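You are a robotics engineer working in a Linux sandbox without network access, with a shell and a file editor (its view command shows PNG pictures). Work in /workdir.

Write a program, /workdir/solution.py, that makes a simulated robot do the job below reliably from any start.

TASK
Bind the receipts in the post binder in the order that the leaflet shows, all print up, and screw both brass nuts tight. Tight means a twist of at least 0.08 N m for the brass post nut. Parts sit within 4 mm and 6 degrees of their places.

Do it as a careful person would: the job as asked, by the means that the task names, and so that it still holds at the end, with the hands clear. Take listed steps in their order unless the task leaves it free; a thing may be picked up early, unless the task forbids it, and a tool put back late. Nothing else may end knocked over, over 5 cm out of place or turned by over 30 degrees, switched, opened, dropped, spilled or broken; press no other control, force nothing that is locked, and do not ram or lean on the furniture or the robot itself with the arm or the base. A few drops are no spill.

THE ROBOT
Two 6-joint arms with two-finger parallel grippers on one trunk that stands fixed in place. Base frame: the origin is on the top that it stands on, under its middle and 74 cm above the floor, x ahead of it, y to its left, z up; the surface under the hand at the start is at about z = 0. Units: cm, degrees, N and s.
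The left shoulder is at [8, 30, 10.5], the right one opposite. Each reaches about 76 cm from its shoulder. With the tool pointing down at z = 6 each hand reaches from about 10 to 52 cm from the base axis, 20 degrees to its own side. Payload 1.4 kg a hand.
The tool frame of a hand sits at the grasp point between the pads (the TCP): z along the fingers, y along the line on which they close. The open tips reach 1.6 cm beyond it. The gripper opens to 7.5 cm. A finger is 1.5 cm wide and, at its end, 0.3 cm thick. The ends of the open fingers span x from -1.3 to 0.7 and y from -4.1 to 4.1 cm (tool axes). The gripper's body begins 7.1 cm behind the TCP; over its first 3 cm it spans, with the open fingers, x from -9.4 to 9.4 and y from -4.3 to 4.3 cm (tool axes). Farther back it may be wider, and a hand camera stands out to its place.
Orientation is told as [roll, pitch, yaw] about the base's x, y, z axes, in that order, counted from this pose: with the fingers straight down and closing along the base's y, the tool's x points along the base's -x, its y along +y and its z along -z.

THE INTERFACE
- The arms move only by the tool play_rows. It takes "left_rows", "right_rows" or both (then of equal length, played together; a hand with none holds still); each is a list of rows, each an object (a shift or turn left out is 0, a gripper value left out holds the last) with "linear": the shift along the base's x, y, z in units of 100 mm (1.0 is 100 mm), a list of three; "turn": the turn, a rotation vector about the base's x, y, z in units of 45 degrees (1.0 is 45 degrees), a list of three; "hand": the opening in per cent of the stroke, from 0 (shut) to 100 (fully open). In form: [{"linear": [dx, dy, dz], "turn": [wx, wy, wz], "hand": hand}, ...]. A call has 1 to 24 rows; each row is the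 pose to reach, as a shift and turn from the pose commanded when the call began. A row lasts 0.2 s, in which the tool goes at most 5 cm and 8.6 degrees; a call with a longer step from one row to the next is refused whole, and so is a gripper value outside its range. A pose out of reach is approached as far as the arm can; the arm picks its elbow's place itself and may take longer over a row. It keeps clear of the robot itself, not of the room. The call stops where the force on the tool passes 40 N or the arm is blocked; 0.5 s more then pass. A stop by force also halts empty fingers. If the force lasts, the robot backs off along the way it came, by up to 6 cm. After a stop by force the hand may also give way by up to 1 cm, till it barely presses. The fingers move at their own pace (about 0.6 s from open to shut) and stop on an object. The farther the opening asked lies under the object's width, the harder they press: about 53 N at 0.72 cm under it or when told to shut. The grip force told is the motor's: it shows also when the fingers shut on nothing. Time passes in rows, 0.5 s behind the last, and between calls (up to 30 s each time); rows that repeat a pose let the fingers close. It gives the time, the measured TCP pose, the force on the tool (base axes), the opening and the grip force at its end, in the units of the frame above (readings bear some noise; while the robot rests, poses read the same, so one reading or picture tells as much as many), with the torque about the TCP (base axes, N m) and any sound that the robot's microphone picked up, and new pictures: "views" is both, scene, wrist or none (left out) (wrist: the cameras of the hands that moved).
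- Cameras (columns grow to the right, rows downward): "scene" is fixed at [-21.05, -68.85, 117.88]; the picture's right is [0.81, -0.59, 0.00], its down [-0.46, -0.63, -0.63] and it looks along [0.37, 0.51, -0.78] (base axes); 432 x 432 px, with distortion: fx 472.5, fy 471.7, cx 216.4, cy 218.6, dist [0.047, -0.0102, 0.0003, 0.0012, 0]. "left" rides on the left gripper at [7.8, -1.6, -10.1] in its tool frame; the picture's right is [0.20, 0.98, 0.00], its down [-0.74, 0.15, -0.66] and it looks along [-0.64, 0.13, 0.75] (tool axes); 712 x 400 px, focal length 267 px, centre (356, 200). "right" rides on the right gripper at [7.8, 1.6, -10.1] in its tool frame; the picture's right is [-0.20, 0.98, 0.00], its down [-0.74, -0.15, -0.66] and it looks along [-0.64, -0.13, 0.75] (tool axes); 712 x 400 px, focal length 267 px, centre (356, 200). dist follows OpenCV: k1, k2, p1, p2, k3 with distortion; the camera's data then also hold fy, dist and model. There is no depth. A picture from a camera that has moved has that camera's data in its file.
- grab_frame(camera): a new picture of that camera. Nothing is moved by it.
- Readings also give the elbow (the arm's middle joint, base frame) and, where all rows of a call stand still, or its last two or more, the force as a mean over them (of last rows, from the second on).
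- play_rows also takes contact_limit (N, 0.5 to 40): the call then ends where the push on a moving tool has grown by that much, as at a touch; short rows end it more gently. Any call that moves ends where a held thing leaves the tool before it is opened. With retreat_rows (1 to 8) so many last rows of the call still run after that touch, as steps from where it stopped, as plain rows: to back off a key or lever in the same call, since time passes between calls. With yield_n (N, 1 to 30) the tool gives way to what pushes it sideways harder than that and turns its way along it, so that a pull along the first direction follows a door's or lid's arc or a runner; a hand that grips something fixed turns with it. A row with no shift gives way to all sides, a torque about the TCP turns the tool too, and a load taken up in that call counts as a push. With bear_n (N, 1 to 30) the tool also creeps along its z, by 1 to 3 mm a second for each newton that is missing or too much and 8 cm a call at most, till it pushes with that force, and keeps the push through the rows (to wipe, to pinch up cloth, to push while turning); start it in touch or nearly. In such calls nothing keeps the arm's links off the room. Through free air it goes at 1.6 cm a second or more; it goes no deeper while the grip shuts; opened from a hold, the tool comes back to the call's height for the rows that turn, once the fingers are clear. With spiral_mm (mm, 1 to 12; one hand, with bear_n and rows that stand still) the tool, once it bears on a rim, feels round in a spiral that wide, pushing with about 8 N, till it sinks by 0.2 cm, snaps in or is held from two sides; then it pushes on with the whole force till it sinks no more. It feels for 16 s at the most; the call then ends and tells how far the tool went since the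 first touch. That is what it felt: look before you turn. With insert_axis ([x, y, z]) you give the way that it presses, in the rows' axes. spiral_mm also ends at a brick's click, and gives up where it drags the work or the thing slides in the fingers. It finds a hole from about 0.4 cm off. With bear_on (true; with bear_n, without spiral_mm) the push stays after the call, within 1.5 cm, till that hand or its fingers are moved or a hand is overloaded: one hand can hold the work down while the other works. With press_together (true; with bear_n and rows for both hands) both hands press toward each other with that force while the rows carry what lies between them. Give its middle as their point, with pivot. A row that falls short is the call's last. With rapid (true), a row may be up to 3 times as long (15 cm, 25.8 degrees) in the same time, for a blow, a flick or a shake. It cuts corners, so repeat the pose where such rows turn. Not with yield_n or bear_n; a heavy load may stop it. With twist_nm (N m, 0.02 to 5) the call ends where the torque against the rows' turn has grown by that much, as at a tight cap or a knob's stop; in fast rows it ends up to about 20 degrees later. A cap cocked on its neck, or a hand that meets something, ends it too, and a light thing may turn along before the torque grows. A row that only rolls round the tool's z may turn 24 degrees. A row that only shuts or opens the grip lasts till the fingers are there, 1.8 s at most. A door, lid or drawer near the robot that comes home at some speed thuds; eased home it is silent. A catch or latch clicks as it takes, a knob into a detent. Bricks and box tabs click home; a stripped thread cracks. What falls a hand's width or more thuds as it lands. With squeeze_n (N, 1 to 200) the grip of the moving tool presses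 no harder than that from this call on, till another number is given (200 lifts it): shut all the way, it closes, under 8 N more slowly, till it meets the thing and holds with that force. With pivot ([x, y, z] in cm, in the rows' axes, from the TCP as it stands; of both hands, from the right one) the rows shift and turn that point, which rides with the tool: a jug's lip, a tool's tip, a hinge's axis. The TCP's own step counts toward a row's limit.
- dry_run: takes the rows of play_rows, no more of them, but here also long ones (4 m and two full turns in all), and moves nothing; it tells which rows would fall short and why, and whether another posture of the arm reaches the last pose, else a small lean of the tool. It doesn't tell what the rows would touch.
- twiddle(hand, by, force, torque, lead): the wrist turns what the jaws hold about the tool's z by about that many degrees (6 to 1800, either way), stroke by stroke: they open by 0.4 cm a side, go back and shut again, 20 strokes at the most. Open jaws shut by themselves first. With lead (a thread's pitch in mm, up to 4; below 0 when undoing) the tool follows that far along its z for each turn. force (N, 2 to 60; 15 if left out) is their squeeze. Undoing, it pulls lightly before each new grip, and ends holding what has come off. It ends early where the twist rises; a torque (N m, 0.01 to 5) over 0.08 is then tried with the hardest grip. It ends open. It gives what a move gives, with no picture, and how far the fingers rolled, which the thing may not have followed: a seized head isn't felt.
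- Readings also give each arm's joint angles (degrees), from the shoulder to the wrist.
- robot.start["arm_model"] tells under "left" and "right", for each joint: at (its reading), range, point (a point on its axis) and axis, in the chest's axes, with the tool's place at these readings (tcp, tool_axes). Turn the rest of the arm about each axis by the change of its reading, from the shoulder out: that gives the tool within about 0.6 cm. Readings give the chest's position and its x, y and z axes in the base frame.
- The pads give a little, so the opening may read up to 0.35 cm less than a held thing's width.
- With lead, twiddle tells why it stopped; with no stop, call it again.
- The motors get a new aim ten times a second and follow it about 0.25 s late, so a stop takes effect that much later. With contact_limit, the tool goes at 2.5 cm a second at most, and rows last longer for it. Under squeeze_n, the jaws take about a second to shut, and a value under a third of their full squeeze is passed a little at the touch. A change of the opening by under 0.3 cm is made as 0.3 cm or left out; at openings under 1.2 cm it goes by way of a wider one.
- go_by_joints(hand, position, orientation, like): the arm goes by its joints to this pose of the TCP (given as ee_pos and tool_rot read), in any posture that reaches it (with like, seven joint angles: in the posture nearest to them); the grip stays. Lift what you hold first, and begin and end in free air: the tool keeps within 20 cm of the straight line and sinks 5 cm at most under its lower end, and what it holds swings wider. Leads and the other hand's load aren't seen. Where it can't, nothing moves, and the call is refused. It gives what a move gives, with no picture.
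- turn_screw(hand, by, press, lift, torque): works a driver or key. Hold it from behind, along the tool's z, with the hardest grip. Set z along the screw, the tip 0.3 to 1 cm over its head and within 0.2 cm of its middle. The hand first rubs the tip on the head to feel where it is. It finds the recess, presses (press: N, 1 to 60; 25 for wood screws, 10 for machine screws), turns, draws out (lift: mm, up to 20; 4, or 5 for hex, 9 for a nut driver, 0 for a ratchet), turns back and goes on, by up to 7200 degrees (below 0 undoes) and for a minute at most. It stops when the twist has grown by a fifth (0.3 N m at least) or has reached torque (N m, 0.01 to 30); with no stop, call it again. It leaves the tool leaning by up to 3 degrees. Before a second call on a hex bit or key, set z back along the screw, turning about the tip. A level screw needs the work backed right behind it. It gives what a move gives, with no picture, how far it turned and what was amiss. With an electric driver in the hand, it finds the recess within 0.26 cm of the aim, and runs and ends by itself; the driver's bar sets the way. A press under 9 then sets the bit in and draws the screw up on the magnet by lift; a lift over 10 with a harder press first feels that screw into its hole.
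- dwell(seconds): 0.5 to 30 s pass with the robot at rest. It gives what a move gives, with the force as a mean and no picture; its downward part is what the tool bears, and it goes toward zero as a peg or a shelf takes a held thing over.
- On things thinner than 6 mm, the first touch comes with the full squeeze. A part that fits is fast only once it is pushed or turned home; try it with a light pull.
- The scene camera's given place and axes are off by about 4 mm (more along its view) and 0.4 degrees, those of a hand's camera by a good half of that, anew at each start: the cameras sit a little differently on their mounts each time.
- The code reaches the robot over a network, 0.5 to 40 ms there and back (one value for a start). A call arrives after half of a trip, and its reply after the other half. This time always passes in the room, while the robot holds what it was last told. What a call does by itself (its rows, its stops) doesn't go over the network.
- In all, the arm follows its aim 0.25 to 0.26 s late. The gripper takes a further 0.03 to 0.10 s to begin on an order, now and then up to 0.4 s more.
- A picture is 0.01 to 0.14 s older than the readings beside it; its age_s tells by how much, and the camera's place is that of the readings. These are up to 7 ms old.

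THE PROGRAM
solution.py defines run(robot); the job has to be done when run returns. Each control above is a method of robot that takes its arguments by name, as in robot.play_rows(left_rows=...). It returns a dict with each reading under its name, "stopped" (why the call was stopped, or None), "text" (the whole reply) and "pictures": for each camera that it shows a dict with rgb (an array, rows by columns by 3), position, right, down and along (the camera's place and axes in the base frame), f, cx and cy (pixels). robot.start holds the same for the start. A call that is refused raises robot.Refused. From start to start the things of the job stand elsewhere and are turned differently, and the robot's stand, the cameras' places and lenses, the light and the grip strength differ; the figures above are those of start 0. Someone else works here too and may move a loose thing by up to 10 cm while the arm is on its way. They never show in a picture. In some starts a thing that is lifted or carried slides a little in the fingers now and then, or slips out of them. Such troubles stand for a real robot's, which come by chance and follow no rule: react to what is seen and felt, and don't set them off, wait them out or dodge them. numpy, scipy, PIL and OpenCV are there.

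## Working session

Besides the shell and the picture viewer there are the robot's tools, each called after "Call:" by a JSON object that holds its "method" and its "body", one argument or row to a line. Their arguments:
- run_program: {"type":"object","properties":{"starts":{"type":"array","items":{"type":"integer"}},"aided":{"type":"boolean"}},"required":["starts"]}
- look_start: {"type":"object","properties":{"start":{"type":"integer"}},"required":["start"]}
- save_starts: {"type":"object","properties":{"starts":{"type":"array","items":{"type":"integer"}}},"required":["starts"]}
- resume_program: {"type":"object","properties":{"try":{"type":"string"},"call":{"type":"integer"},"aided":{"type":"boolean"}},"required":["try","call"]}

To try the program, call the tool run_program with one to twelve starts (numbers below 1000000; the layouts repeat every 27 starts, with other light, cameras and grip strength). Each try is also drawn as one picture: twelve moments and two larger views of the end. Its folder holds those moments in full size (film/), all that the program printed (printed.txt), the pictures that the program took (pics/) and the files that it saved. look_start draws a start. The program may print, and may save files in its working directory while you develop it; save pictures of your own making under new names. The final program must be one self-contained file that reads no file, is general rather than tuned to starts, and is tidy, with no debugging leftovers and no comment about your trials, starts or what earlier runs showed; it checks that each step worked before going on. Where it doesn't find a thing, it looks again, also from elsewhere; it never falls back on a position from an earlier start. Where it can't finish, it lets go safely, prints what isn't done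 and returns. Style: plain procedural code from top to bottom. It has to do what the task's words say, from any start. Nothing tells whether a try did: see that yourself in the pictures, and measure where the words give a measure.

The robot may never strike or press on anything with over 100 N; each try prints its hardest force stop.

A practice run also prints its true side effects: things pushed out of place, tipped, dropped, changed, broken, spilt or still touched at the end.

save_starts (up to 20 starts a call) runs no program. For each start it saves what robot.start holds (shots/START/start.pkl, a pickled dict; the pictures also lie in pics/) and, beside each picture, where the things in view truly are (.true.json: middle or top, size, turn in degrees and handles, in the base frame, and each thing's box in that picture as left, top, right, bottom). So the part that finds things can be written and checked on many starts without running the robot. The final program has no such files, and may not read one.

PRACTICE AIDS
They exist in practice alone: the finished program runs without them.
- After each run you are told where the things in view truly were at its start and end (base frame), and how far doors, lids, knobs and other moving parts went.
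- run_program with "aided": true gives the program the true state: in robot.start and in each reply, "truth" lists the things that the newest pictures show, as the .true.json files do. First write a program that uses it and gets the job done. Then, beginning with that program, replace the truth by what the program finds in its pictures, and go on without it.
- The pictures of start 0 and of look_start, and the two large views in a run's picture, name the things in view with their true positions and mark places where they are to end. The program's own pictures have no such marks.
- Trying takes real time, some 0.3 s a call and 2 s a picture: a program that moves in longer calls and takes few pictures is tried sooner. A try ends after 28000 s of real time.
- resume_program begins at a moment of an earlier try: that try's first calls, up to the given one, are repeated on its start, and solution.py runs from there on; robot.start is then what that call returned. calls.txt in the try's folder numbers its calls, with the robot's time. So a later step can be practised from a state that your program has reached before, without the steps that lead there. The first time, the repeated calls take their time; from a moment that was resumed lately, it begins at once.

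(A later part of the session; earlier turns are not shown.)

Call:
{"method": "run_program", "body": {
  "starts": [274,278,280,282,285,286,288,289,290,291,292,296],
  "aided": true
}}

```text
start 274: the program ran to its end; ended at 1513 s after 650 calls; force stops 0; side effects: none; picture: runs/034_start274/film.png
truly, at the start (base frame, cm): green tab card middle [25.5, 22.0, 1.4], turned -8.0 degrees; green banded receipt bundle middle [41.2, -57.6, 0.5], turned -161.0 degrees; orange tab card middle [47.2, 14.2, 1.4], turned -1.0 degrees; orange banded receipt bundle middle [27.7, -37.0, 0.5], turned 11.0 degrees; blue tab card middle [23.1, 4.9, 1.4], turned -8.0 degrees; blue banded receipt bundle middle [16.6, -46.1, 0.5], turned 177.0 degrees; red tab card middle [47.0, 5.6, 1.4], turned -1.0 degrees; red banded receipt bundle middle [16.4, -14.7, 0.5], turned 128.0 degrees; yellow tab card middle [24.3, 13.5, 1.4], turned -8.0 degrees; yellow banded receipt bundle middle [47.2, -26.6, 0.5], turned -61.0 degrees; binder front cover middle [46.6, 22.8, 1.6], turned -1.0 degrees; steel clamp strip middle [41.3, -10.1, 1.6], turned -62.0 degrees; brass post nut middle [51.1, -41.7, 0.7], turned 21.0 degrees; brass post nut middle [37.7, -37.3, 0.7], turned 175.0 degrees; small red stamp middle [30.5, 36.5, 2.9], turned -83.0 degrees; small stamp wheel middle [45.0, 40.5, 1.5], turned -70.0 degrees
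truly, at the end (base frame, cm): green tab card middle [32.2, -12.6, 0.8], turned -90.0 degrees; green banded receipt bundle middle [32.2, -11.9, 1.3], turned -90.0 degrees; orange tab card middle [32.3, -12.5, 1.9], turned -90.0 degrees; orange banded receipt bundle middle [32.3, -11.8, 2.4], turned -90.0 degrees; blue tab card middle [32.3, -12.5, 3.0], turned -90.0 degrees; blue banded receipt bundle middle [32.3, -11.8, 3.5], turned -90.0 degrees; red tab card middle [32.1, -12.5, 4.0], turned -90.0 degrees; red banded receipt bundle middle [32.2, -12.0, 4.6], turned -91.0 degrees; yellow tab card middle [32.2, -12.5, 5.1], turned -90.0 degrees; yellow banded receipt bundle middle [32.2, -12.0, 5.7], turned -90.0 degrees; binder front cover middle [32.2, -11.9, 6.4], turned -90.0 degrees; steel clamp strip middle [33.9, -11.9, 6.9], turned -90.0 degrees; brass post nut middle [33.9, -7.9, 8.0], turned -19.0 degrees; small black stamp middle [23.0, 36.5, 2.9], turned -83.0 degrees; small orange stamp middle [23.0, 43.5, 2.9], turned -90.0 degrees; small red stamp middle [30.5, 36.5, 2.9], turned -83.0 degrees
The receipts are bound and both nuts are tight.

start 278: the program ran to its end; ended at 1589 s after 692 calls; force stops 0; side effects: none; picture: runs/034_start278/film.png
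truly, at the start (base frame, cm): green tab card middle [28.7, 24.6, 1.4], turned 1.0 degrees; green banded receipt bundle middle [42.4, -37.5, 0.5], turned 12.0 degrees; orange tab card middle [47.2, 11.8, 1.4], turned 0.0 degrees; orange banded receipt bundle middle [40.9, -27.5, 0.5], turned 177.0 degrees; blue tab card middle [29.1, 7.4, 1.4], turned 1.0 degrees; blue banded receipt bundle middle [32.8, -51.4, 0.5], turned 162.0 degrees; red tab card middle [47.2, 3.2, 1.4], turned 0.0 degrees; red banded receipt bundle middle [23.4, -33.5, 0.5], turned -179.0 degrees; yellow tab card middle [28.9, 16.0, 1.4], turned 1.0 degrees; yellow banded receipt bundle middle [16.0, -13.9, 0.5], turned 6.0 degrees; binder front cover middle [46.5, 20.4, 1.6], turned 0.0 degrees; steel clamp strip middle [43.4, -15.1, 1.6], turned -114.0 degrees; brass post nut middle [52.8, -45.4, 0.7], turned -56.0 degrees; small red stamp middle [30.5, 36.5, 2.9], turned -83.0 degrees; small stamp wheel middle [45.0, 40.5, 1.5], turned -70.0 degrees; bar rest middle [43.4, -15.1, 0.7], turned -114.0 degrees
truly, at the end (base frame, cm): green tab card middle [31.8, -12.2, 0.8], turned -94.0 degrees; green banded receipt bundle middle [31.9, -11.5, 1.3], turned -94.0 degrees; orange tab card middle [31.9, -12.1, 1.9], turned -94.0 degrees; orange banded receipt bundle middle [31.9, -11.5, 2.4], turned -94.0 degrees; blue tab card middle [31.9, -12.2, 3.0], turned -94.0 degrees; blue banded receipt bundle middle [31.9, -11.5, 3.5], turned -94.0 degrees; red tab card middle [31.9, -12.1, 4.0], turned -94.0 degrees; red banded receipt bundle middle [32.0, -11.4, 4.6], turned -94.0 degrees; yellow tab card middle [31.9, -12.1, 5.1], turned -94.0 degrees; yellow banded receipt bundle middle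 [31.9, -11.4, 5.7], turned -94.0 degrees; binder front cover middle [31.9, -11.5, 6.4], turned -94.0 degrees; steel clamp strip middle [33.6, -11.5, 6.9], turned -94.0 degrees; brass post nut middle [33.3, -15.6, 8.0], turned -132.0 degrees; brass post nut middle [33.9, -7.6, 8.0], turned 13.0 degrees; small black stamp middle [23.0, 36.5, 2.9], turned -83.0 degrees; card rest middle [28.2, 16.0, 0.7], turned -89.0 degrees
orange card - a pose is out of reach
The receipts are bound and both nuts are tight.

start 280: the program ran to its end; ended at 1472 s after 645 calls; force stops 0; side effects: none; picture: runs/034_start280/film.png
truly, at the start (base frame, cm): green tab card middle [22.6, 42.3, 1.4], turned 11.0 degrees; green banded receipt bundle middle [41.0, -20.0, 0.5], turned -38.0 degrees; orange tab card middle [46.5, 32.5, 1.4], turned 3.0 degrees; orange banded receipt bundle middle [20.5, 10.2, 0.5], turned -48.0 degrees; blue tab card middle [25.8, 25.4, 1.4], turned 11.0 degrees; blue banded receipt bundle middle [45.0, -35.6, 0.5], turned -132.0 degrees; red tab card middle [47.0, 23.9, 1.4], turned 3.0 degrees; red banded receipt bundle middle [14.9, -16.9, 0.5], turned 156.0 degrees; yellow tab card middle [24.2, 33.8, 1.4], turned 11.0 degrees; yellow banded receipt bundle middle [45.8, -6.4, 0.5], turned 6.0 degrees; binder front cover middle [45.3, 41.0, 1.6], turned 3.0 degrees; steel clamp strip middle [45.8, 8.9, 1.6], turned -72.0 degrees; brass post nut middle [27.0, -9.5, 0.7], turned 58.0 degrees; card rest middle [45.8, 32.4, 0.7], turned -87.0 degrees; card rest middle [23.6, 33.7, 0.7], turned -79.0 degrees; bar rest middle [45.8, 8.9, 0.7], turned -72.0 degrees
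truly, at the end (base frame, cm): green tab card middle [32.3, 7.4, 0.8], turned -90.0 degrees; green banded receipt bundle middle [32.3, 8.0, 1.3], turned -90.0 degrees; orange tab card middle [32.4, 7.4, 1.9], turned -90.0 degrees; orange banded receipt bundle middle [32.4, 8.1, 2.4], turned -90.0 degrees; blue tab card middle [32.4, 7.4, 3.0], turned -90.0 degrees; blue banded receipt bundle middle [32.4, 8.0, 3.5], turned -90.0 degrees; red tab card middle [32.4, 7.4, 4.0], turned -90.0 degrees; red banded receipt bundle middle [32.3, 8.1, 4.6], turned -90.0 degrees; yellow tab card middle [32.3, 7.4, 5.1], turned -90.0 degrees; yellow banded receipt bundle middle [32.3, 8.1, 5.7], turned -90.0 degrees; binder front cover middle [32.3, 8.1, 6.4], turned -90.0 degrees; steel clamp strip middle [34.0, 8.1, 6.9], turned -90.0 degrees; brass post nut middle [34.1, 12.0, 8.0], turned -9.0 degrees; brass post nut middle [34.0, 4.0, 8.0], turned -44.0 degrees; small black stamp middle [23.0, 56.5, 2.9], turned -83.0 degrees; black gear middle [25.5, -53.0, 1.0], turned -90.0 degrees
green bundle - another grip is needed
The receipts are bound and both nuts are tight.

start 282: the program ran to its end; ended at 696 s after 371 calls; force stops 0; side effects: none; picture: runs/034_start282/film.png
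truly, at the start (base frame, cm): green tab card middle [22.2, 33.1, 1.4], turned 6.0 degrees; green banded receipt bundle middle [43.5, -30.9, 0.5], turned 118.0 degrees; orange tab card middle [47.2, 21.8, 1.4], turned 0.0 degrees; orange banded receipt bundle middle [25.6, -24.0, 0.5], turned -99.0 degrees; blue tab card middle [23.9, 16.0, 1.4], turned 6.0 degrees; blue banded receipt bundle middle [28.0, -40.5, 0.5], turned -91.0 degrees; red tab card middle [47.2, 13.2, 1.4], turned 0.0 degrees; red banded receipt bundle middle [18.1, -6.7, 0.5], turned -54.0 degrees; yellow tab card middle [23.1, 24.5, 1.4], turned 6.0 degrees; yellow banded receipt bundle middle [45.2, -13.7, 0.5], turned -25.0 degrees; binder front cover middle [46.5, 30.4, 1.6], turned 0.0 degrees; steel clamp strip middle [44.2, -1.0, 1.6], turned -65.0 degrees; brass post nut middle [43.2, -45.3, 0.7], turned 165.0 degrees; brass post nut middle [34.7, -35.0, 0.7], turned 76.0 degrees; card rest middle [46.5, 21.8, 0.7], turned -90.0 degrees; card rest middle [22.4, 24.5, 0.7], turned -84.0 degrees
truly, at the end (base frame, cm): green tab card middle [32.4, -2.5, 0.8], turned -90.0 degrees; green banded receipt bundle middle [32.4, -2.0, 1.3], turned -90.0 degrees; orange tab card middle [32.4, -2.5, 1.9], turned -90.0 degrees; orange banded receipt bundle middle [32.4, -2.0, 2.4], turned -90.0 degrees; blue tab card middle [32.4, -2.5, 3.0], turned -90.0 degrees; blue banded receipt bundle middle [32.4, -2.0, 3.5], turned -90.0 degrees; red tab card middle [32.4, -2.5, 4.0], turned -90.0 degrees; red banded receipt bundle middle [32.4, -2.0, 4.6], turned -90.0 degrees; yellow tab card middle [9.6, 4.0, 0.1], turned -80.0 degrees; yellow banded receipt bundle middle [45.2, -13.7, 0.5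], turned -25.0 degrees; binder front cover middle [46.5, 30.4, 1.6], turned 0.0 degrees; steel clamp strip middle [44.2, -1.0, 1.6], turned -65.0 degrees; brass post nut middle [43.2, -45.3, 0.7], turned 165.0 degrees; brass post nut middle [34.7, -35.0, 0.7], turned 76.0 degrees; small blue stamp middle [30.5, 53.5, 2.9], turned -90.0 degrees; black gear middle [25.5, -63.0, 1.0], turned -90.0 degrees
yellow card - the fingers missed it
yellow card - it is not where it was
yellow card - a move was stopped
yellow card - a move was stopped
yellow card - a move was stopped
yellow card - a move was stopped
yellow card - a move was stopped
yellow card - a move was stopped
yellow card - a move was stopped
yellow card - a move was stopped
yellow card - a move was stopped
Not done: yellow card is not on the posts; yellow bundle is not on the posts; cover is not on the posts; strip is not on the posts; first nut is not on the posts; second nut is not on the posts

start 285: the program ran to its end; ended at 1764 s after 787 calls; force stops 0; side effects: none; picture: runs/034_start285/film.png
truly, at the start (base frame, cm): green tab card middle [24.1, 33.6, 1.4], turned -4.0 degrees; green banded receipt bundle middle [42.6, -31.3, 0.5], turned -79.0 degrees; orange tab card middle [47.2, 22.8, 1.4], turned -1.0 degrees; orange banded receipt bundle middle [28.5, -23.7, 0.5], turned 13.0 degrees; blue tab card middle [22.8, 16.4, 1.4], turned -4.0 degrees; blue banded receipt bundle middle [24.2, -41.1, 0.5], turned 129.0 degrees; red tab card middle [47.1, 14.2, 1.4], turned -1.0 degrees; red banded receipt bundle middle [22.1, -1.2, 0.5], turned -70.0 degrees; yellow tab card middle [23.5, 25.0, 1.4], turned -4.0 degrees; yellow banded receipt bundle middle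 [45.5, -17.8, 0.5], turned -2.0 degrees; binder front cover middle [46.7, 31.5, 1.6], turned -1.0 degrees; steel clamp strip middle [46.2, -6.4, 1.6], turned -109.0 degrees; brass post nut middle [54.6, -29.0, 0.7], turned 0.0 degrees; brass post nut middle [59.5, -31.9, 0.7], turned -109.0 degrees; card rest middle [46.5, 22.9, 0.7], turned -91.0 degrees; card rest middle [22.8, 25.0, 0.7], turned -94.0 degrees
truly, at the end (base frame, cm): green banded receipt bundle middle [32.3, -1.9, 1.3], turned -91.0 degrees; orange tab card middle [32.3, -2.5, 1.9], turned -91.0 degrees; orange banded receipt bundle middle [32.3, -1.9, 2.4], turned -90.0 degrees; blue tab card middle [32.3, -2.5, 3.0], turned -91.0 degrees; blue banded receipt bundle middle [32.3, -1.9, 3.5], turned -91.0 degrees; red tab card middle [32.3, -2.5, 4.0], turned -91.0 degrees; red banded receipt bundle middle [32.3, -1.9, 4.6], turned -90.0 degrees; yellow tab card middle [32.3, -2.6, 5.1], turned -90.0 degrees; yellow banded receipt bundle middle [32.3, -1.9, 5.7], turned -90.0 degrees; binder front cover middle [32.3, -1.9, 6.4], turned -90.0 degrees; steel clamp strip middle [34.1, -1.9, 6.9], turned -90.0 degrees; brass post nut middle [34.1, 2.1, 8.0], turned 117.0 degrees; brass post nut middle [34.1, -5.9, 8.0], turned -61.0 degrees; small orange stamp middle [23.0, 53.5, 2.9], turned -90.0 degrees; small blue stamp middle [30.5, 53.5, 2.9], turned -90.0 degrees; black gear middle [25.5, -63.0, 1.0], turned -90.0 degrees
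green card - the binder is not to be seen
green card - another grip is needed
green card - it went down beside the posts
green card - another grip is needed
The receipts are bound and both nuts are tight.

start 286: the program ran to its end; ended at 1606 s after 724 calls; force stops 0; side effects: none; picture: runs/034_start286/film.png
truly, at the start (base frame, cm): green tab card middle [27.0, 30.9, 1.4], turned -25.0 degrees; green banded receipt bundle middle [48.6, -26.6, 0.5], turned -97.0 degrees; orange tab card middle [47.8, 23.6, 1.4], turned -9.0 degrees; orange banded receipt bundle middle [23.5, -25.9, 0.5], turned -16.0 degrees; blue tab card middle [19.8, 15.3, 1.4], turned -25.0 degrees; blue banded receipt bundle middle [32.8, -45.3, 0.5], turned -98.0 degrees; red tab card middle [46.5, 15.1, 1.4], turned -9.0 degrees; red banded receipt bundle middle [15.3, -7.2, 0.5], turned -63.0 degrees; yellow tab card middle [23.4, 23.1, 1.4], turned -25.0 degrees; yellow banded receipt bundle middle [53.2, -42.0, 0.5], turned 9.0 degrees; binder front cover middle [48.4, 32.2, 1.6], turned -9.0 degrees; steel clamp strip middle [43.2, -1.1, 1.6], turned -100.0 degrees; brass post nut middle [41.6, -15.4, 0.7], turned -98.0 degrees; brass post nut middle [25.1, -3.4, 0.7], turned 5.0 degrees; card rest middle [47.1, 23.7, 0.7], turned -99.0 degrees; card rest middle [22.8, 23.4, 0.7], turned -115.0 degrees
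truly, at the end (base frame, cm): green tab card middle [32.1, -2.5, 0.8], turned -89.0 degrees; green banded receipt bundle middle [32.2, -1.9, 1.3], turned -90.0 degrees; orange tab card middle [32.2, -2.5, 1.9], turned -90.0 degrees; orange banded receipt bundle middle [32.2, -1.9, 2.4], turned -90.0 degrees; blue tab card middle [32.1, -2.6, 3.0], turned -90.0 degrees; blue banded receipt bundle middle [32.2, -1.9, 3.5], turned -90.0 degrees; red banded receipt bundle middle [32.2, -2.0, 4.6], turned -89.0 degrees; yellow tab card middle [32.2, -2.5, 5.1], turned -90.0 degrees; yellow banded receipt bundle middle [32.2, -2.0, 5.7], turned -89.0 degrees; binder front cover middle [32.2, -2.0, 6.4], turned -89.0 degrees; steel clamp strip middle [33.9, -1.9, 6.9], turned -89.0 degrees; brass post nut middle [33.8, 2.1, 8.0], turned -65.0 degrees; brass post nut middle [33.9, -5.9, 8.0], turned -137.0 degrees; small black stamp middle [23.0, 46.5, 2.9], turned -83.0 degrees; small orange stamp middle [23.0, 53.5, 2.9], turned -90.0 degrees; small red stamp middle [30.5, 46.5, 2.9], turned -83.0 degrees
cover - the holes do not find the studs
The receipts are bound and both nuts are tight.

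start 288: the program ran to its end; ended at 1516 s after 661 calls; force stops 0; side effects: none; picture: runs/034_start288/film.png
truly, at the start (base frame, cm): green tab card middle [21.0, 41.1, 1.4], turned 4.0 degrees; green banded receipt bundle middle [44.2, -14.6, 0.5], turned 0.0 degrees; orange tab card middle [47.2, 31.8, 1.4], turned 0.0 degrees; orange banded receipt bundle middle [22.0, -18.7, 0.5], turned 4.0 degrees; blue tab card middle [22.2, 24.0, 1.4], turned 4.0 degrees; blue banded receipt bundle middle [49.9, -29.1, 0.5], turned -93.0 degrees; red tab card middle [47.2, 23.2, 1.4], turned 0.0 degrees; red banded receipt bundle middle [26.0, -7.1, 0.5], turned 1.0 degrees; yellow tab card middle [21.6, 32.5, 1.4], turned 4.0 degrees; yellow banded receipt bundle middle [42.3, -6.9, 0.5], turned 3.0 degrees; binder front cover middle [46.5, 40.4, 1.6], turned 0.0 degrees; steel clamp strip middle [50.4, 11.8, 1.6], turned -101.0 degrees; brass post nut middle [19.0, 6.4, 0.7], turned 145.0 degrees; brass post nut middle [28.8, -35.3, 0.7], turned -15.0 degrees; card rest middle [46.5, 31.8, 0.7], turned -90.0 degrees; card rest middle [20.9, 32.5, 0.7], turned -86.0 degrees
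truly, at the end (base frame, cm): green tab card middle [32.3, 7.3, 0.8], turned -92.0 degrees; green banded receipt bundle middle [32.3, 8.0, 1.3], turned -92.0 degrees; orange tab card middle [32.3, 7.2, 1.9], turned -91.0 degrees; orange banded receipt bundle middle [32.3, 7.9, 2.4], turned -91.0 degrees; blue tab card middle [32.2, 7.2, 3.0], turned -91.0 degrees; blue banded receipt bundle middle [32.4, 7.8, 3.5], turned -91.0 degrees; red tab card middle [32.3, 7.1, 4.0], turned -91.0 degrees; red banded receipt bundle middle [32.3, 7.9, 4.6], turned -91.0 degrees; yellow tab card middle [32.3, 7.2, 5.1], turned -91.0 degrees; yellow banded receipt bundle middle [32.4, 7.9, 5.7], turned -91.0 degrees; binder front cover middle [32.4, 7.9, 6.4], turned -91.0 degrees; steel clamp strip middle [34.0, 7.8, 6.9], turned 89.0 degrees; brass post nut middle [34.1, 11.8, 8.0], turned -88.0 degrees; brass post nut middle [34.0, 3.8, 8.0], turned 60.0 degrees; small black stamp middle [23.0, 56.5, 2.9], turned -83.0 degrees; black gear middle [25.5, -53.0, 1.0], turned -90.0 degrees
The receipts are bound and both nuts are tight.

start 289: the program ran to its end; ended at 1801 s after 810 calls; force stops 1, the hardest at 40 N; side effects: none; picture: runs/034_start289/film.png
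truly, at the start (base frame, cm): green tab card middle [27.9, 33.2, 1.4], turned -27.0 degrees; green banded receipt bundle middle [39.3, -29.8, 0.5], turned 16.0 degrees; orange tab card middle [47.2, 21.8, 1.4], turned 0.0 degrees; orange banded receipt bundle middle [20.9, -23.2, 0.5], turned -46.0 degrees; blue tab card middle [20.1, 17.9, 1.4], turned -27.0 degrees; blue banded receipt bundle middle [20.0, -42.6, 0.5], turned 2.0 degrees; red tab card middle [47.2, 13.2, 1.4], turned 0.0 degrees; red banded receipt bundle middle [16.6, -8.3, 0.5], turned -1.0 degrees; yellow tab card middle [24.0, 25.6, 1.4], turned -27.0 degrees; yellow banded receipt bundle middle [44.0, -17.8, 0.5], turned 158.0 degrees; binder front cover middle [46.5, 30.4, 1.6], turned 0.0 degrees; steel clamp strip middle [46.5, -2.1, 1.6], turned -92.0 degrees; brass post nut middle [32.0, -40.4, 0.7], turned -153.0 degrees; brass post nut middle [57.1, -36.4, 0.7], turned 144.0 degrees; card rest middle [46.5, 21.8, 0.7], turned -90.0 degrees; card rest middle [23.4, 25.9, 0.7], turned -117.0 degrees
truly, at the end (base frame, cm): green tab card middle [32.6, -2.6, 0.8], turned -90.0 degrees; green banded receipt bundle middle [32.6, -2.0, 1.3], turned -91.0 degrees; orange tab card middle [32.5, -2.6, 1.9], turned -91.0 degrees; orange banded receipt bundle middle [32.5, -2.0, 2.4], turned -91.0 degrees; blue tab card middle [32.5, -2.6, 3.0], turned -91.0 degrees; blue banded receipt bundle middle [32.5, -2.0, 3.5], turned -91.0 degrees; red tab card middle [32.5, -2.6, 4.0], turned -91.0 degrees; red banded receipt bundle middle [32.5, -2.0, 4.6], turned -91.0 degrees; yellow tab card middle [32.5, -2.6, 5.1], turned -91.0 degrees; yellow banded receipt bundle middle [32.5, -2.0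, 5.7], turned -91.0 degrees; binder front cover middle [32.6, -1.9, 6.4], turned -91.0 degrees; steel clamp strip middle [34.3, -2.0, 6.9], turned -91.0 degrees; brass post nut middle [34.3, 2.0, 8.0], turned -83.0 degrees; brass post nut middle [34.2, -6.0, 8.0], turned -169.0 degrees; small black stamp middle [23.0, 46.5, 2.9], turned -83.0 degrees; small orange stamp middle [23.0, 53.5, 2.9], turned -90.0 degrees
red bundle - a move was stopped
strip - the fingers do not get down beside it
strip - the holes do not find the studs
The receipts are bound and both nuts are tight.

start 290: the program ran to its end; ended at 1625 s after 732 calls; force stops 0; side effects: none; picture: runs/034_start290/film.png
truly, at the start (base frame, cm): green tab card middle [29.5, 31.9, 1.4], turned -8.0 degrees; green banded receipt bundle middle [48.8, -33.6, 0.5], turned 56.0 degrees; orange tab card middle [45.9, 20.3, 1.4], turned -1.0 degrees; orange banded receipt bundle middle [29.3, -17.6, 0.5], turned 0.0 degrees; blue tab card middle [27.1, 14.9, 1.4], turned -8.0 degrees; blue banded receipt bundle middle [18.3, -42.3, 0.5], turned 155.0 degrees; red tab card middle [45.7, 11.7, 1.4], turned -1.0 degrees; red banded receipt bundle middle [18.2, -2.5, 0.5], turned 118.0 degrees; yellow tab card middle [28.3, 23.4, 1.4], turned -8.0 degrees; yellow banded receipt bundle middle [45.8, -15.8, 0.5], turned 3.0 degrees; binder front cover middle [45.4, 28.9, 1.6], turned -1.0 degrees; steel clamp strip middle [44.3, -5.7, 1.6], turned -66.0 degrees; brass post nut middle [40.2, -25.7, 0.7], turned 91.0 degrees; brass post nut middle [37.8, -43.5, 0.7], turned 47.0 degrees; card rest middle [45.2, 20.3, 0.7], turned -91.0 degrees; card rest middle [27.6, 23.5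, 0.7], turned -98.0 degrees
truly, at the end (base frame, cm): green tab card middle [31.9, -2.3, 0.8], turned -92.0 degrees; green banded receipt bundle middle [32.0, -1.7, 1.3], turned -92.0 degrees; orange banded receipt bundle middle [32.0, -1.7, 2.4], turned -92.0 degrees; blue tab card middle [32.0, -2.3, 3.0], turned -92.0 degrees; blue banded receipt bundle middle [32.0, -1.7, 3.5], turned -92.0 degrees; red tab card middle [32.0, -2.3, 4.0], turned -92.0 degrees; red banded receipt bundle middle [32.0, -1.7, 4.6], turned -92.0 degrees; yellow tab card middle [32.1, -2.3, 5.1], turned -92.0 degrees; yellow banded receipt bundle middle [32.0, -1.7, 5.7], turned -92.0 degrees; binder front cover middle [32.0, -1.6, 6.4], turned -92.0 degrees; steel clamp strip middle [33.7, -1.8, 6.9], turned -92.0 degrees; brass post nut middle [33.9, 2.3, 8.0], turned 20.0 degrees; brass post nut middle [33.6, -5.7, 8.0], turned -4.0 degrees; small black stamp middle [23.0, 46.5, 2.9], turned -83.0 degrees; small orange stamp middle [23.0, 53.5, 2.9], turned -90.0 degrees; small red stamp middle [30.5, 46.5, 2.9], turned -83.0 degrees
The receipts are bound and both nuts are tight.

start 291: the program ran to its end; ended at 827 s after 414 calls; force stops 0; side effects: none; picture: runs/034_start291/film.png
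truly, at the start (base frame, cm): green tab card middle [20.9, 6.5, 1.4], turned -12.0 degrees; green banded receipt bundle middle [46.2, -46.5, 0.5], turned 0.0 degrees; orange tab card middle [47.2, 1.8, 1.4], turned 0.0 degrees; orange banded receipt bundle middle [19.7, -42.6, 0.5], turned 152.0 degrees; blue tab card middle [17.4, -10.3, 1.4], turned -12.0 degrees; blue banded receipt bundle middle [43.4, -58.7, 0.5], turned 53.0 degrees; red tab card middle [47.2, -6.8, 1.4], turned 0.0 degrees; red banded receipt bundle middle [19.2, -29.4, 0.5], turned 168.0 degrees; yellow tab card middle [19.1, -1.9, 1.4], turned -12.0 degrees; yellow banded receipt bundle middle [18.7, -60.8, 0.5], turned 32.0 degrees; binder front cover middle [46.5, 10.4, 1.6], turned 0.0 degrees; steel clamp strip middle [48.0, -30.0, 1.6], turned -74.0 degrees; brass post nut middle [55.7, -55.9, 0.7], turned 108.0 degrees; brass post nut middle [44.5, -19.8, 0.7], turned 60.0 degrees; small stamp wheel middle [45.0, 30.5, 1.5], turned -70.0 degrees; small blue stamp middle [30.5, 33.5, 2.9], turned -90.0 degrees
truly, at the end (base frame, cm): green tab card middle [32.3, -22.5, 0.8], turned -90.0 degrees; green banded receipt bundle middle [32.3, -21.8, 1.3], turned -90.0 degrees; orange banded receipt bundle middle [19.7, -42.6, 0.5], turned 152.0 degrees; blue tab card middle [32.3, -22.3, 3.0], turned -91.0 degrees; blue banded receipt bundle middle [32.4, -21.6, 3.5], turned -91.0 degrees; red tab card middle [32.3, -22.3, 4.0], turned -92.0 degrees; red banded receipt bundle middle [19.2, -29.4, 0.5], turned 168.0 degrees; yellow tab card middle [19.1, -1.9, 1.4], turned -12.0 degrees; yellow banded receipt bundle middle [32.4, -21.7, 2.4], turned -90.0 degrees; binder front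 cover middle [46.5, 10.4, 1.6], turned 0.0 degrees; steel clamp strip middle [48.0, -30.0, 1.6], turned -74.0 degrees; brass post nut middle [55.7, -55.9, 0.7], turned 108.0 degrees; brass post nut middle [44.5, -19.8, 0.7], turned 60.0 degrees; small blue stamp middle [30.5, 33.5, 2.9], turned -90.0 degrees; small black stamp middle [23.0, 26.5, 2.9], turned -83.0 degrees; small red stamp middle [30.5, 26.5, 2.9], turned -83.0 degrees
orange bundle - the orange bundle is not to be found
red bundle - another grip is needed
red bundle - the fingers do not get down beside it
red bundle - the fingers do not get down beside it
red bundle - the fingers do not get down beside it
red bundle - the fingers do not get down beside it
red bundle - the fingers do not get down beside it
red bundle - the fingers do not get down beside it
red bundle - the fingers do not get down beside it
red bundle - the fingers do not get down beside it
red bundle - the fingers do not get down beside it
Not done: red bundle is not on the posts; yellow card is not on the posts; yellow bundle is not on the posts; cover is not on the posts; strip is not on the posts; first nut is not on the posts; second nut is not on the posts

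start 292: the program ran to its end; ended at 1578 s after 804 calls; force stops 0; side effects: none; picture: runs/034_start292/film.png
truly, at the start (base frame, cm): green tab card middle [28.4, 37.6, 1.4], turned -30.0 degrees; green banded receipt bundle middle [43.8, -21.7, 0.5], turned 137.0 degrees; orange tab card middle [47.7, 34.6, 1.4], turned -6.0 degrees; orange banded receipt bundle middle [25.5, -15.9, 0.5], turned 32.0 degrees; blue tab card middle [19.7, 22.7, 1.4], turned -30.0 degrees; blue banded receipt bundle middle [23.0, -35.4, 0.5], turned 100.0 degrees; red tab card middle [46.9, 26.0, 1.4], turned -6.0 degrees; red banded receipt bundle middle [17.2, -1.2, 0.5], turned 0.0 degrees; yellow tab card middle [24.0, 30.2, 1.4], turned -30.0 degrees; yellow banded receipt bundle middle [44.5, -3.9, 0.5], turned -153.0 degrees; binder front cover middle [47.9, 43.2, 1.6], turned -6.0 degrees; steel clamp strip middle [46.2, 10.6, 1.6], turned -79.0 degrees; brass post nut middle [58.9, -25.9, 0.7], turned 6.0 degrees; brass post nut middle [43.1, -35.5, 0.7], turned 80.0 degrees; card rest middle [47.0, 34.6, 0.7], turned -96.0 degrees; card rest middle [23.4, 30.5, 0.7], turned -120.0 degrees
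truly, at the end (base frame, cm): green tab card middle [32.3, 7.3, 0.8], turned -91.0 degrees; green banded receipt bundle middle [32.4, 8.0, 1.3], turned -91.0 degrees; orange tab card middle [32.3, 7.3, 1.9], turned -91.0 degrees; orange banded receipt bundle middle [32.4, 8.1, 2.4], turned -91.0 degrees; blue tab card middle [32.4, 7.4, 3.0], turned -91.0 degrees; blue banded receipt bundle middle [32.4, 8.0, 3.5], turned -91.0 degrees; red tab card middle [32.4, 7.3, 4.0], turned -90.0 degrees; red banded receipt bundle middle [32.4, 8.0, 4.6], turned -91.0 degrees; yellow tab card middle [32.3, 7.4, 5.1], turned -91.0 degrees; yellow banded receipt bundle middle [32.3, 8.0, 5.7], turned -90.0 degrees; binder front cover middle [32.3, 8.0, 6.4], turned -91.0 degrees; steel clamp strip middle [34.1, 8.0, 6.9], turned -91.0 degrees; brass post nut middle [58.9, -25.9, 0.7], turned 6.0 degrees; brass post nut middle [30.4, 11.9, 7.3], turned 25.0 degrees; small black stamp middle [23.0, 56.5, 2.9], turned -83.0 degrees; black gear middle [25.5, -53.0, 1.0], turned -90.0 degrees
blue card - another grip is needed
yellow card - another grip is needed
yellow card - another grip is needed
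first nut - the first nut is not to be found
first nut - the first nut is not to be found
first nut - the first nut is not to be found
Not done: first nut is not on the posts; second nut is not on the posts

start 296: the program ran to its end; ended at 1568 s after 686 calls; force stops 0; side effects: none; picture: runs/034_start296/film.png
truly, at the start (base frame, cm): green tab card middle [26.9, 38.5, 1.4], turned 3.0 degrees; green banded receipt bundle middle [46.7, -29.1, 0.5], turned -106.0 degrees; orange tab card middle [47.0, 35.0, 1.4], turned -3.0 degrees; orange banded receipt bundle middle [23.8, -14.8, 0.5], turned 10.0 degrees; blue tab card middle [27.8, 21.3, 1.4], turned 3.0 degrees; blue banded receipt bundle middle [20.1, -25.0, 0.5], turned -165.0 degrees; red tab card middle [46.6, 26.4, 1.4], turned -3.0 degrees; red banded receipt bundle middle [20.7, 3.0, 0.5], turned 100.0 degrees; yellow tab card middle [27.3, 29.9, 1.4], turned 3.0 degrees; yellow banded receipt bundle middle [36.6, -10.1, 0.5], turned -80.0 degrees; binder front cover middle [46.6, 43.6, 1.6], turned -3.0 degrees; steel clamp strip middle [43.9, 7.7, 1.6], turned -109.0 degrees; brass post nut middle [35.6, -24.1, 0.7], turned -35.0 degrees; brass post nut middle [44.5, -2.9, 0.7], turned 3.0 degrees; card rest middle [46.3, 35.0, 0.7], turned -93.0 degrees; card rest middle [26.6, 29.9, 0.7], turned -87.0 degrees
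truly, at the end (base frame, cm): green tab card middle [32.5, 7.2, 0.8], turned -91.0 degrees; green banded receipt bundle middle [32.5, 7.9, 1.3], turned -91.0 degrees; orange tab card middle [32.5, 7.3, 1.9], turned -91.0 degrees; orange banded receipt bundle middle [32.5, 8.0, 2.4], turned -91.0 degrees; blue tab card middle [32.5, 7.2, 3.0], turned -92.0 degrees; blue banded receipt bundle middle [32.5, 7.9, 3.5], turned -92.0 degrees; red tab card middle [32.5, 7.2, 4.0], turned -91.0 degrees; red banded receipt bundle middle [32.5, 7.9, 4.6], turned -91.0 degrees; yellow tab card middle [32.6, 7.3, 5.1], turned -91.0 degrees; yellow banded receipt bundle middle [32.6, 7.9, 5.7], turned -91.0 degrees; binder front cover middle [32.6, 8.0, 6.4], turned -91.0 degrees; steel clamp strip middle [34.2, 7.9, 6.9], turned 89.0 degrees; brass post nut middle [34.3, 11.9, 8.0], turned -65.0 degrees; brass post nut middle [34.2, 3.9, 8.0], turned 17.0 degrees; small black stamp middle [23.0, 56.5, 2.9], turned -83.0 degrees; black gear middle [25.5, -53.0, 1.0], turned -90.0 degrees
cover - a move was stopped
The receipts are bound and both nuts are tight.
```

```bash
cd /workdir && cat nt && grep -n "yellow card\|TROUBLE" runs/034_start282/notes.txt | cut -c1-200 | head -50
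```

```text
#!/bin/bash
# nt RUN lo hi [maxlines]: notes between calls
grep -v "None \['stops so far" /workdir/runs/$1*/notes.txt | awk -v lo=$2 -v hi=$3 '{n=substr($1,2)+0; if(n>=lo&&n<=hi) print}' | sed 's/ [0-9]*s\]/]/; s/  */ /g' | cut -c1-${5:-170} | head -${4:-40}
181:[239 481s] == relay yellow card left straight lean 0 along 5 [18.    1.15  0.2 ] [  0.   0. -80.] from [21.5  25.41  1.5 ] [0.   0.   9.43] 0
182:[242 487s] close yellow card [ 0.8   0.68 -0.06] [ 0.    0.   -2.66] T[23.0, 25.5] y5.0 t0 z[1.3, 1.5]
184:[246 492s] held yellow card ag 0.89 seen 0.48 d [-0.02 -0.08  0.  ] [0.82 0.3  0.2 ] T[23.0, 25.6] y5.0 t0 z[5.8, 6.1] 
185:[250 502s] == plan yellow card right flip lean 8 along 0 [0.  0.  4.6] [-0.  0. -0.] from [18.    1.15  0.2 ] [  0.   0. -80.]
190:[259 524s] close yellow card [-0.25 -0.91  0.04] [ 0.    0.   -0.87] T[18.3, -0.1] y-81.0 t0 z[0.0, 0.2]
192:[261 527s] TROUBLE yellow card the fingers missed it
193:[264 531s] == plan yellow card left straight lean 8 along -0 [-0.   0.   4.6] [-0.  0.  0.] from [17.06  1.24  0.24] [  0.     0.   -80.87]
198:[273 552s] close yellow card None T[9.6, 4.0] y-80.0 t0 z[0.0, 0.2]
199:[275 555s] TROUBLE yellow card it is not where it was
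200:[281 560s] == plan yellow card left straight lean 8 along -0 [0.  0.  4.6] [ 0.  0. -0.] from [9.59 5.3  1.5 ] [  0.     0.   -78.93]
205:[287 572s] close yellow card [-0.3  -0.05 -1.28] [ 0.    0.   -0.13] T[9.6, 4.0] y-80.0 t0 z[0.0, 0.2]
206:[290 576s] close yellow card [-0.01  0.01 -0.02] [ 0.    0.   -0.07] T[9.6, 4.0] y-80.0 t0 z[0.0, 0.2]
208:[291 577s] TROUBLE yellow card a move was stopped
209:[294 580s] == plan yellow card left straight lean 16 along -1 [ 0.  -0.   4.6] [-0. -0. -0.] from [9.49 5.6  0.21] [  0.     0.   -79.14]
214:[300 591s] close yellow card [0.16 0.03 0.03] [ 0.    0.   -0.19] T[9.6, 4.0] y-80.0 t0 z[0.0, 0.2]
216:[301 592s] TROUBLE yellow card a move was stopped
217:[306 599s] == relay yellow card left straight lean 0 along -0 [20.    1.15  0.2 ] [  -0.   -0. -100.] from [9.55 5.45 0.24] [  0.     0.   -79.33] 0
218:[309 604s] close yellow card [-0.16  0.01 -0.01] [ 0.    0.   -0.34] T[9.6, 4.0] y-80.0 t0 z[0.0, 0.2]
220:[310 604s] TROUBLE yellow card a move was stopped
221:[313 607s] == plan yellow card left straight lean 8 along -0 [0.  0.  4.6] [-0.  0. -0.] from [9.54 5.61 0.23] [  0.     0.   -79.66]
226:[319 620s] close yellow card [ 0.09 -0.04  0.01] [0.   0.   0.55] T[9.6, 4.0] y-80.0 t0 z[0.0, 0.2]
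228:[320 621s] TROUBLE yellow card a move was stopped
229:[325 627s] == relay yellow card left straight lean -10 along 0 [20.    1.15  0.2 ] [  -0.   -0. -100.] from [9.52 5.51 0.24] [  0.     0.   -79.12] 0
230:[328 632s] close yellow card [-0.11  0.01  0.02] [ 0.   0.  -0.4] T[9.6, 4.0] y-80.0 t0 z[0.0, 0.2]
232:[329 633s] TROUBLE yellow card a move was stopped
233:[332 635s] == plan yellow card left straight lean 16 along -1 [-0.  -0.   4.6] [-0. -0. -0.] from [9.51 5.62 0.26] [  0.     0.   -79.51]
238:[338 648s] close yellow card [ 0.19  0.01 -0.03] [0.   0.   0.26] T[9.6, 4.0] y-80.0 t0 z[0.0, 0.2]
240:[339 649s] TROUBLE yellow card a move was stopped
241:[344 656s] == relay yellow card left straight lean -10 along -3 [20.    1.15  0.2 ] [  -0.   -0. -100.] from [9.56 5.43 0.24] [  0.     0.   -79.25] 0
242:[347 661s] close yellow card [-0.2   0.05  0.02] [ 0.    0.   -0.47] T[9.6, 4.0] y-80.0 t0 z[0.0, 0.2]
244:[348 662s] TROUBLE yellow card a move was stopped
245:[353 668s] == relay yellow card left straight lean 0 along -0 [20.    1.15  0.2 ] [  -0.   -0. -100.] from [9.57 5.64 0.26] [  0.     0.   -79.72] 0
246:[356 673s] close yellow card [ 0.13 -0.   -0.07] [0.   0.   0.23] T[9.6, 4.0] y-80.0 t0 z[0.0, 0.2]
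248:[357 674s] TROUBLE yellow card a move was stopped
249:[362 680s] == relay yellow card left straight lean 0 along -3 [18.    1.15  0.2 ] [  -0.   -0. -100.] from [9.59 5.51 0.19] [  0.     0.   -79.49] 0
250:[365 684s] close yellow card [0.07 0.05 0.02] [0.   0.   0.07] T[9.6, 4.0] y-80.0 t0 z[0.0, 0.2]
252:[366 686s] TROUBLE yellow card a move was stopped
```

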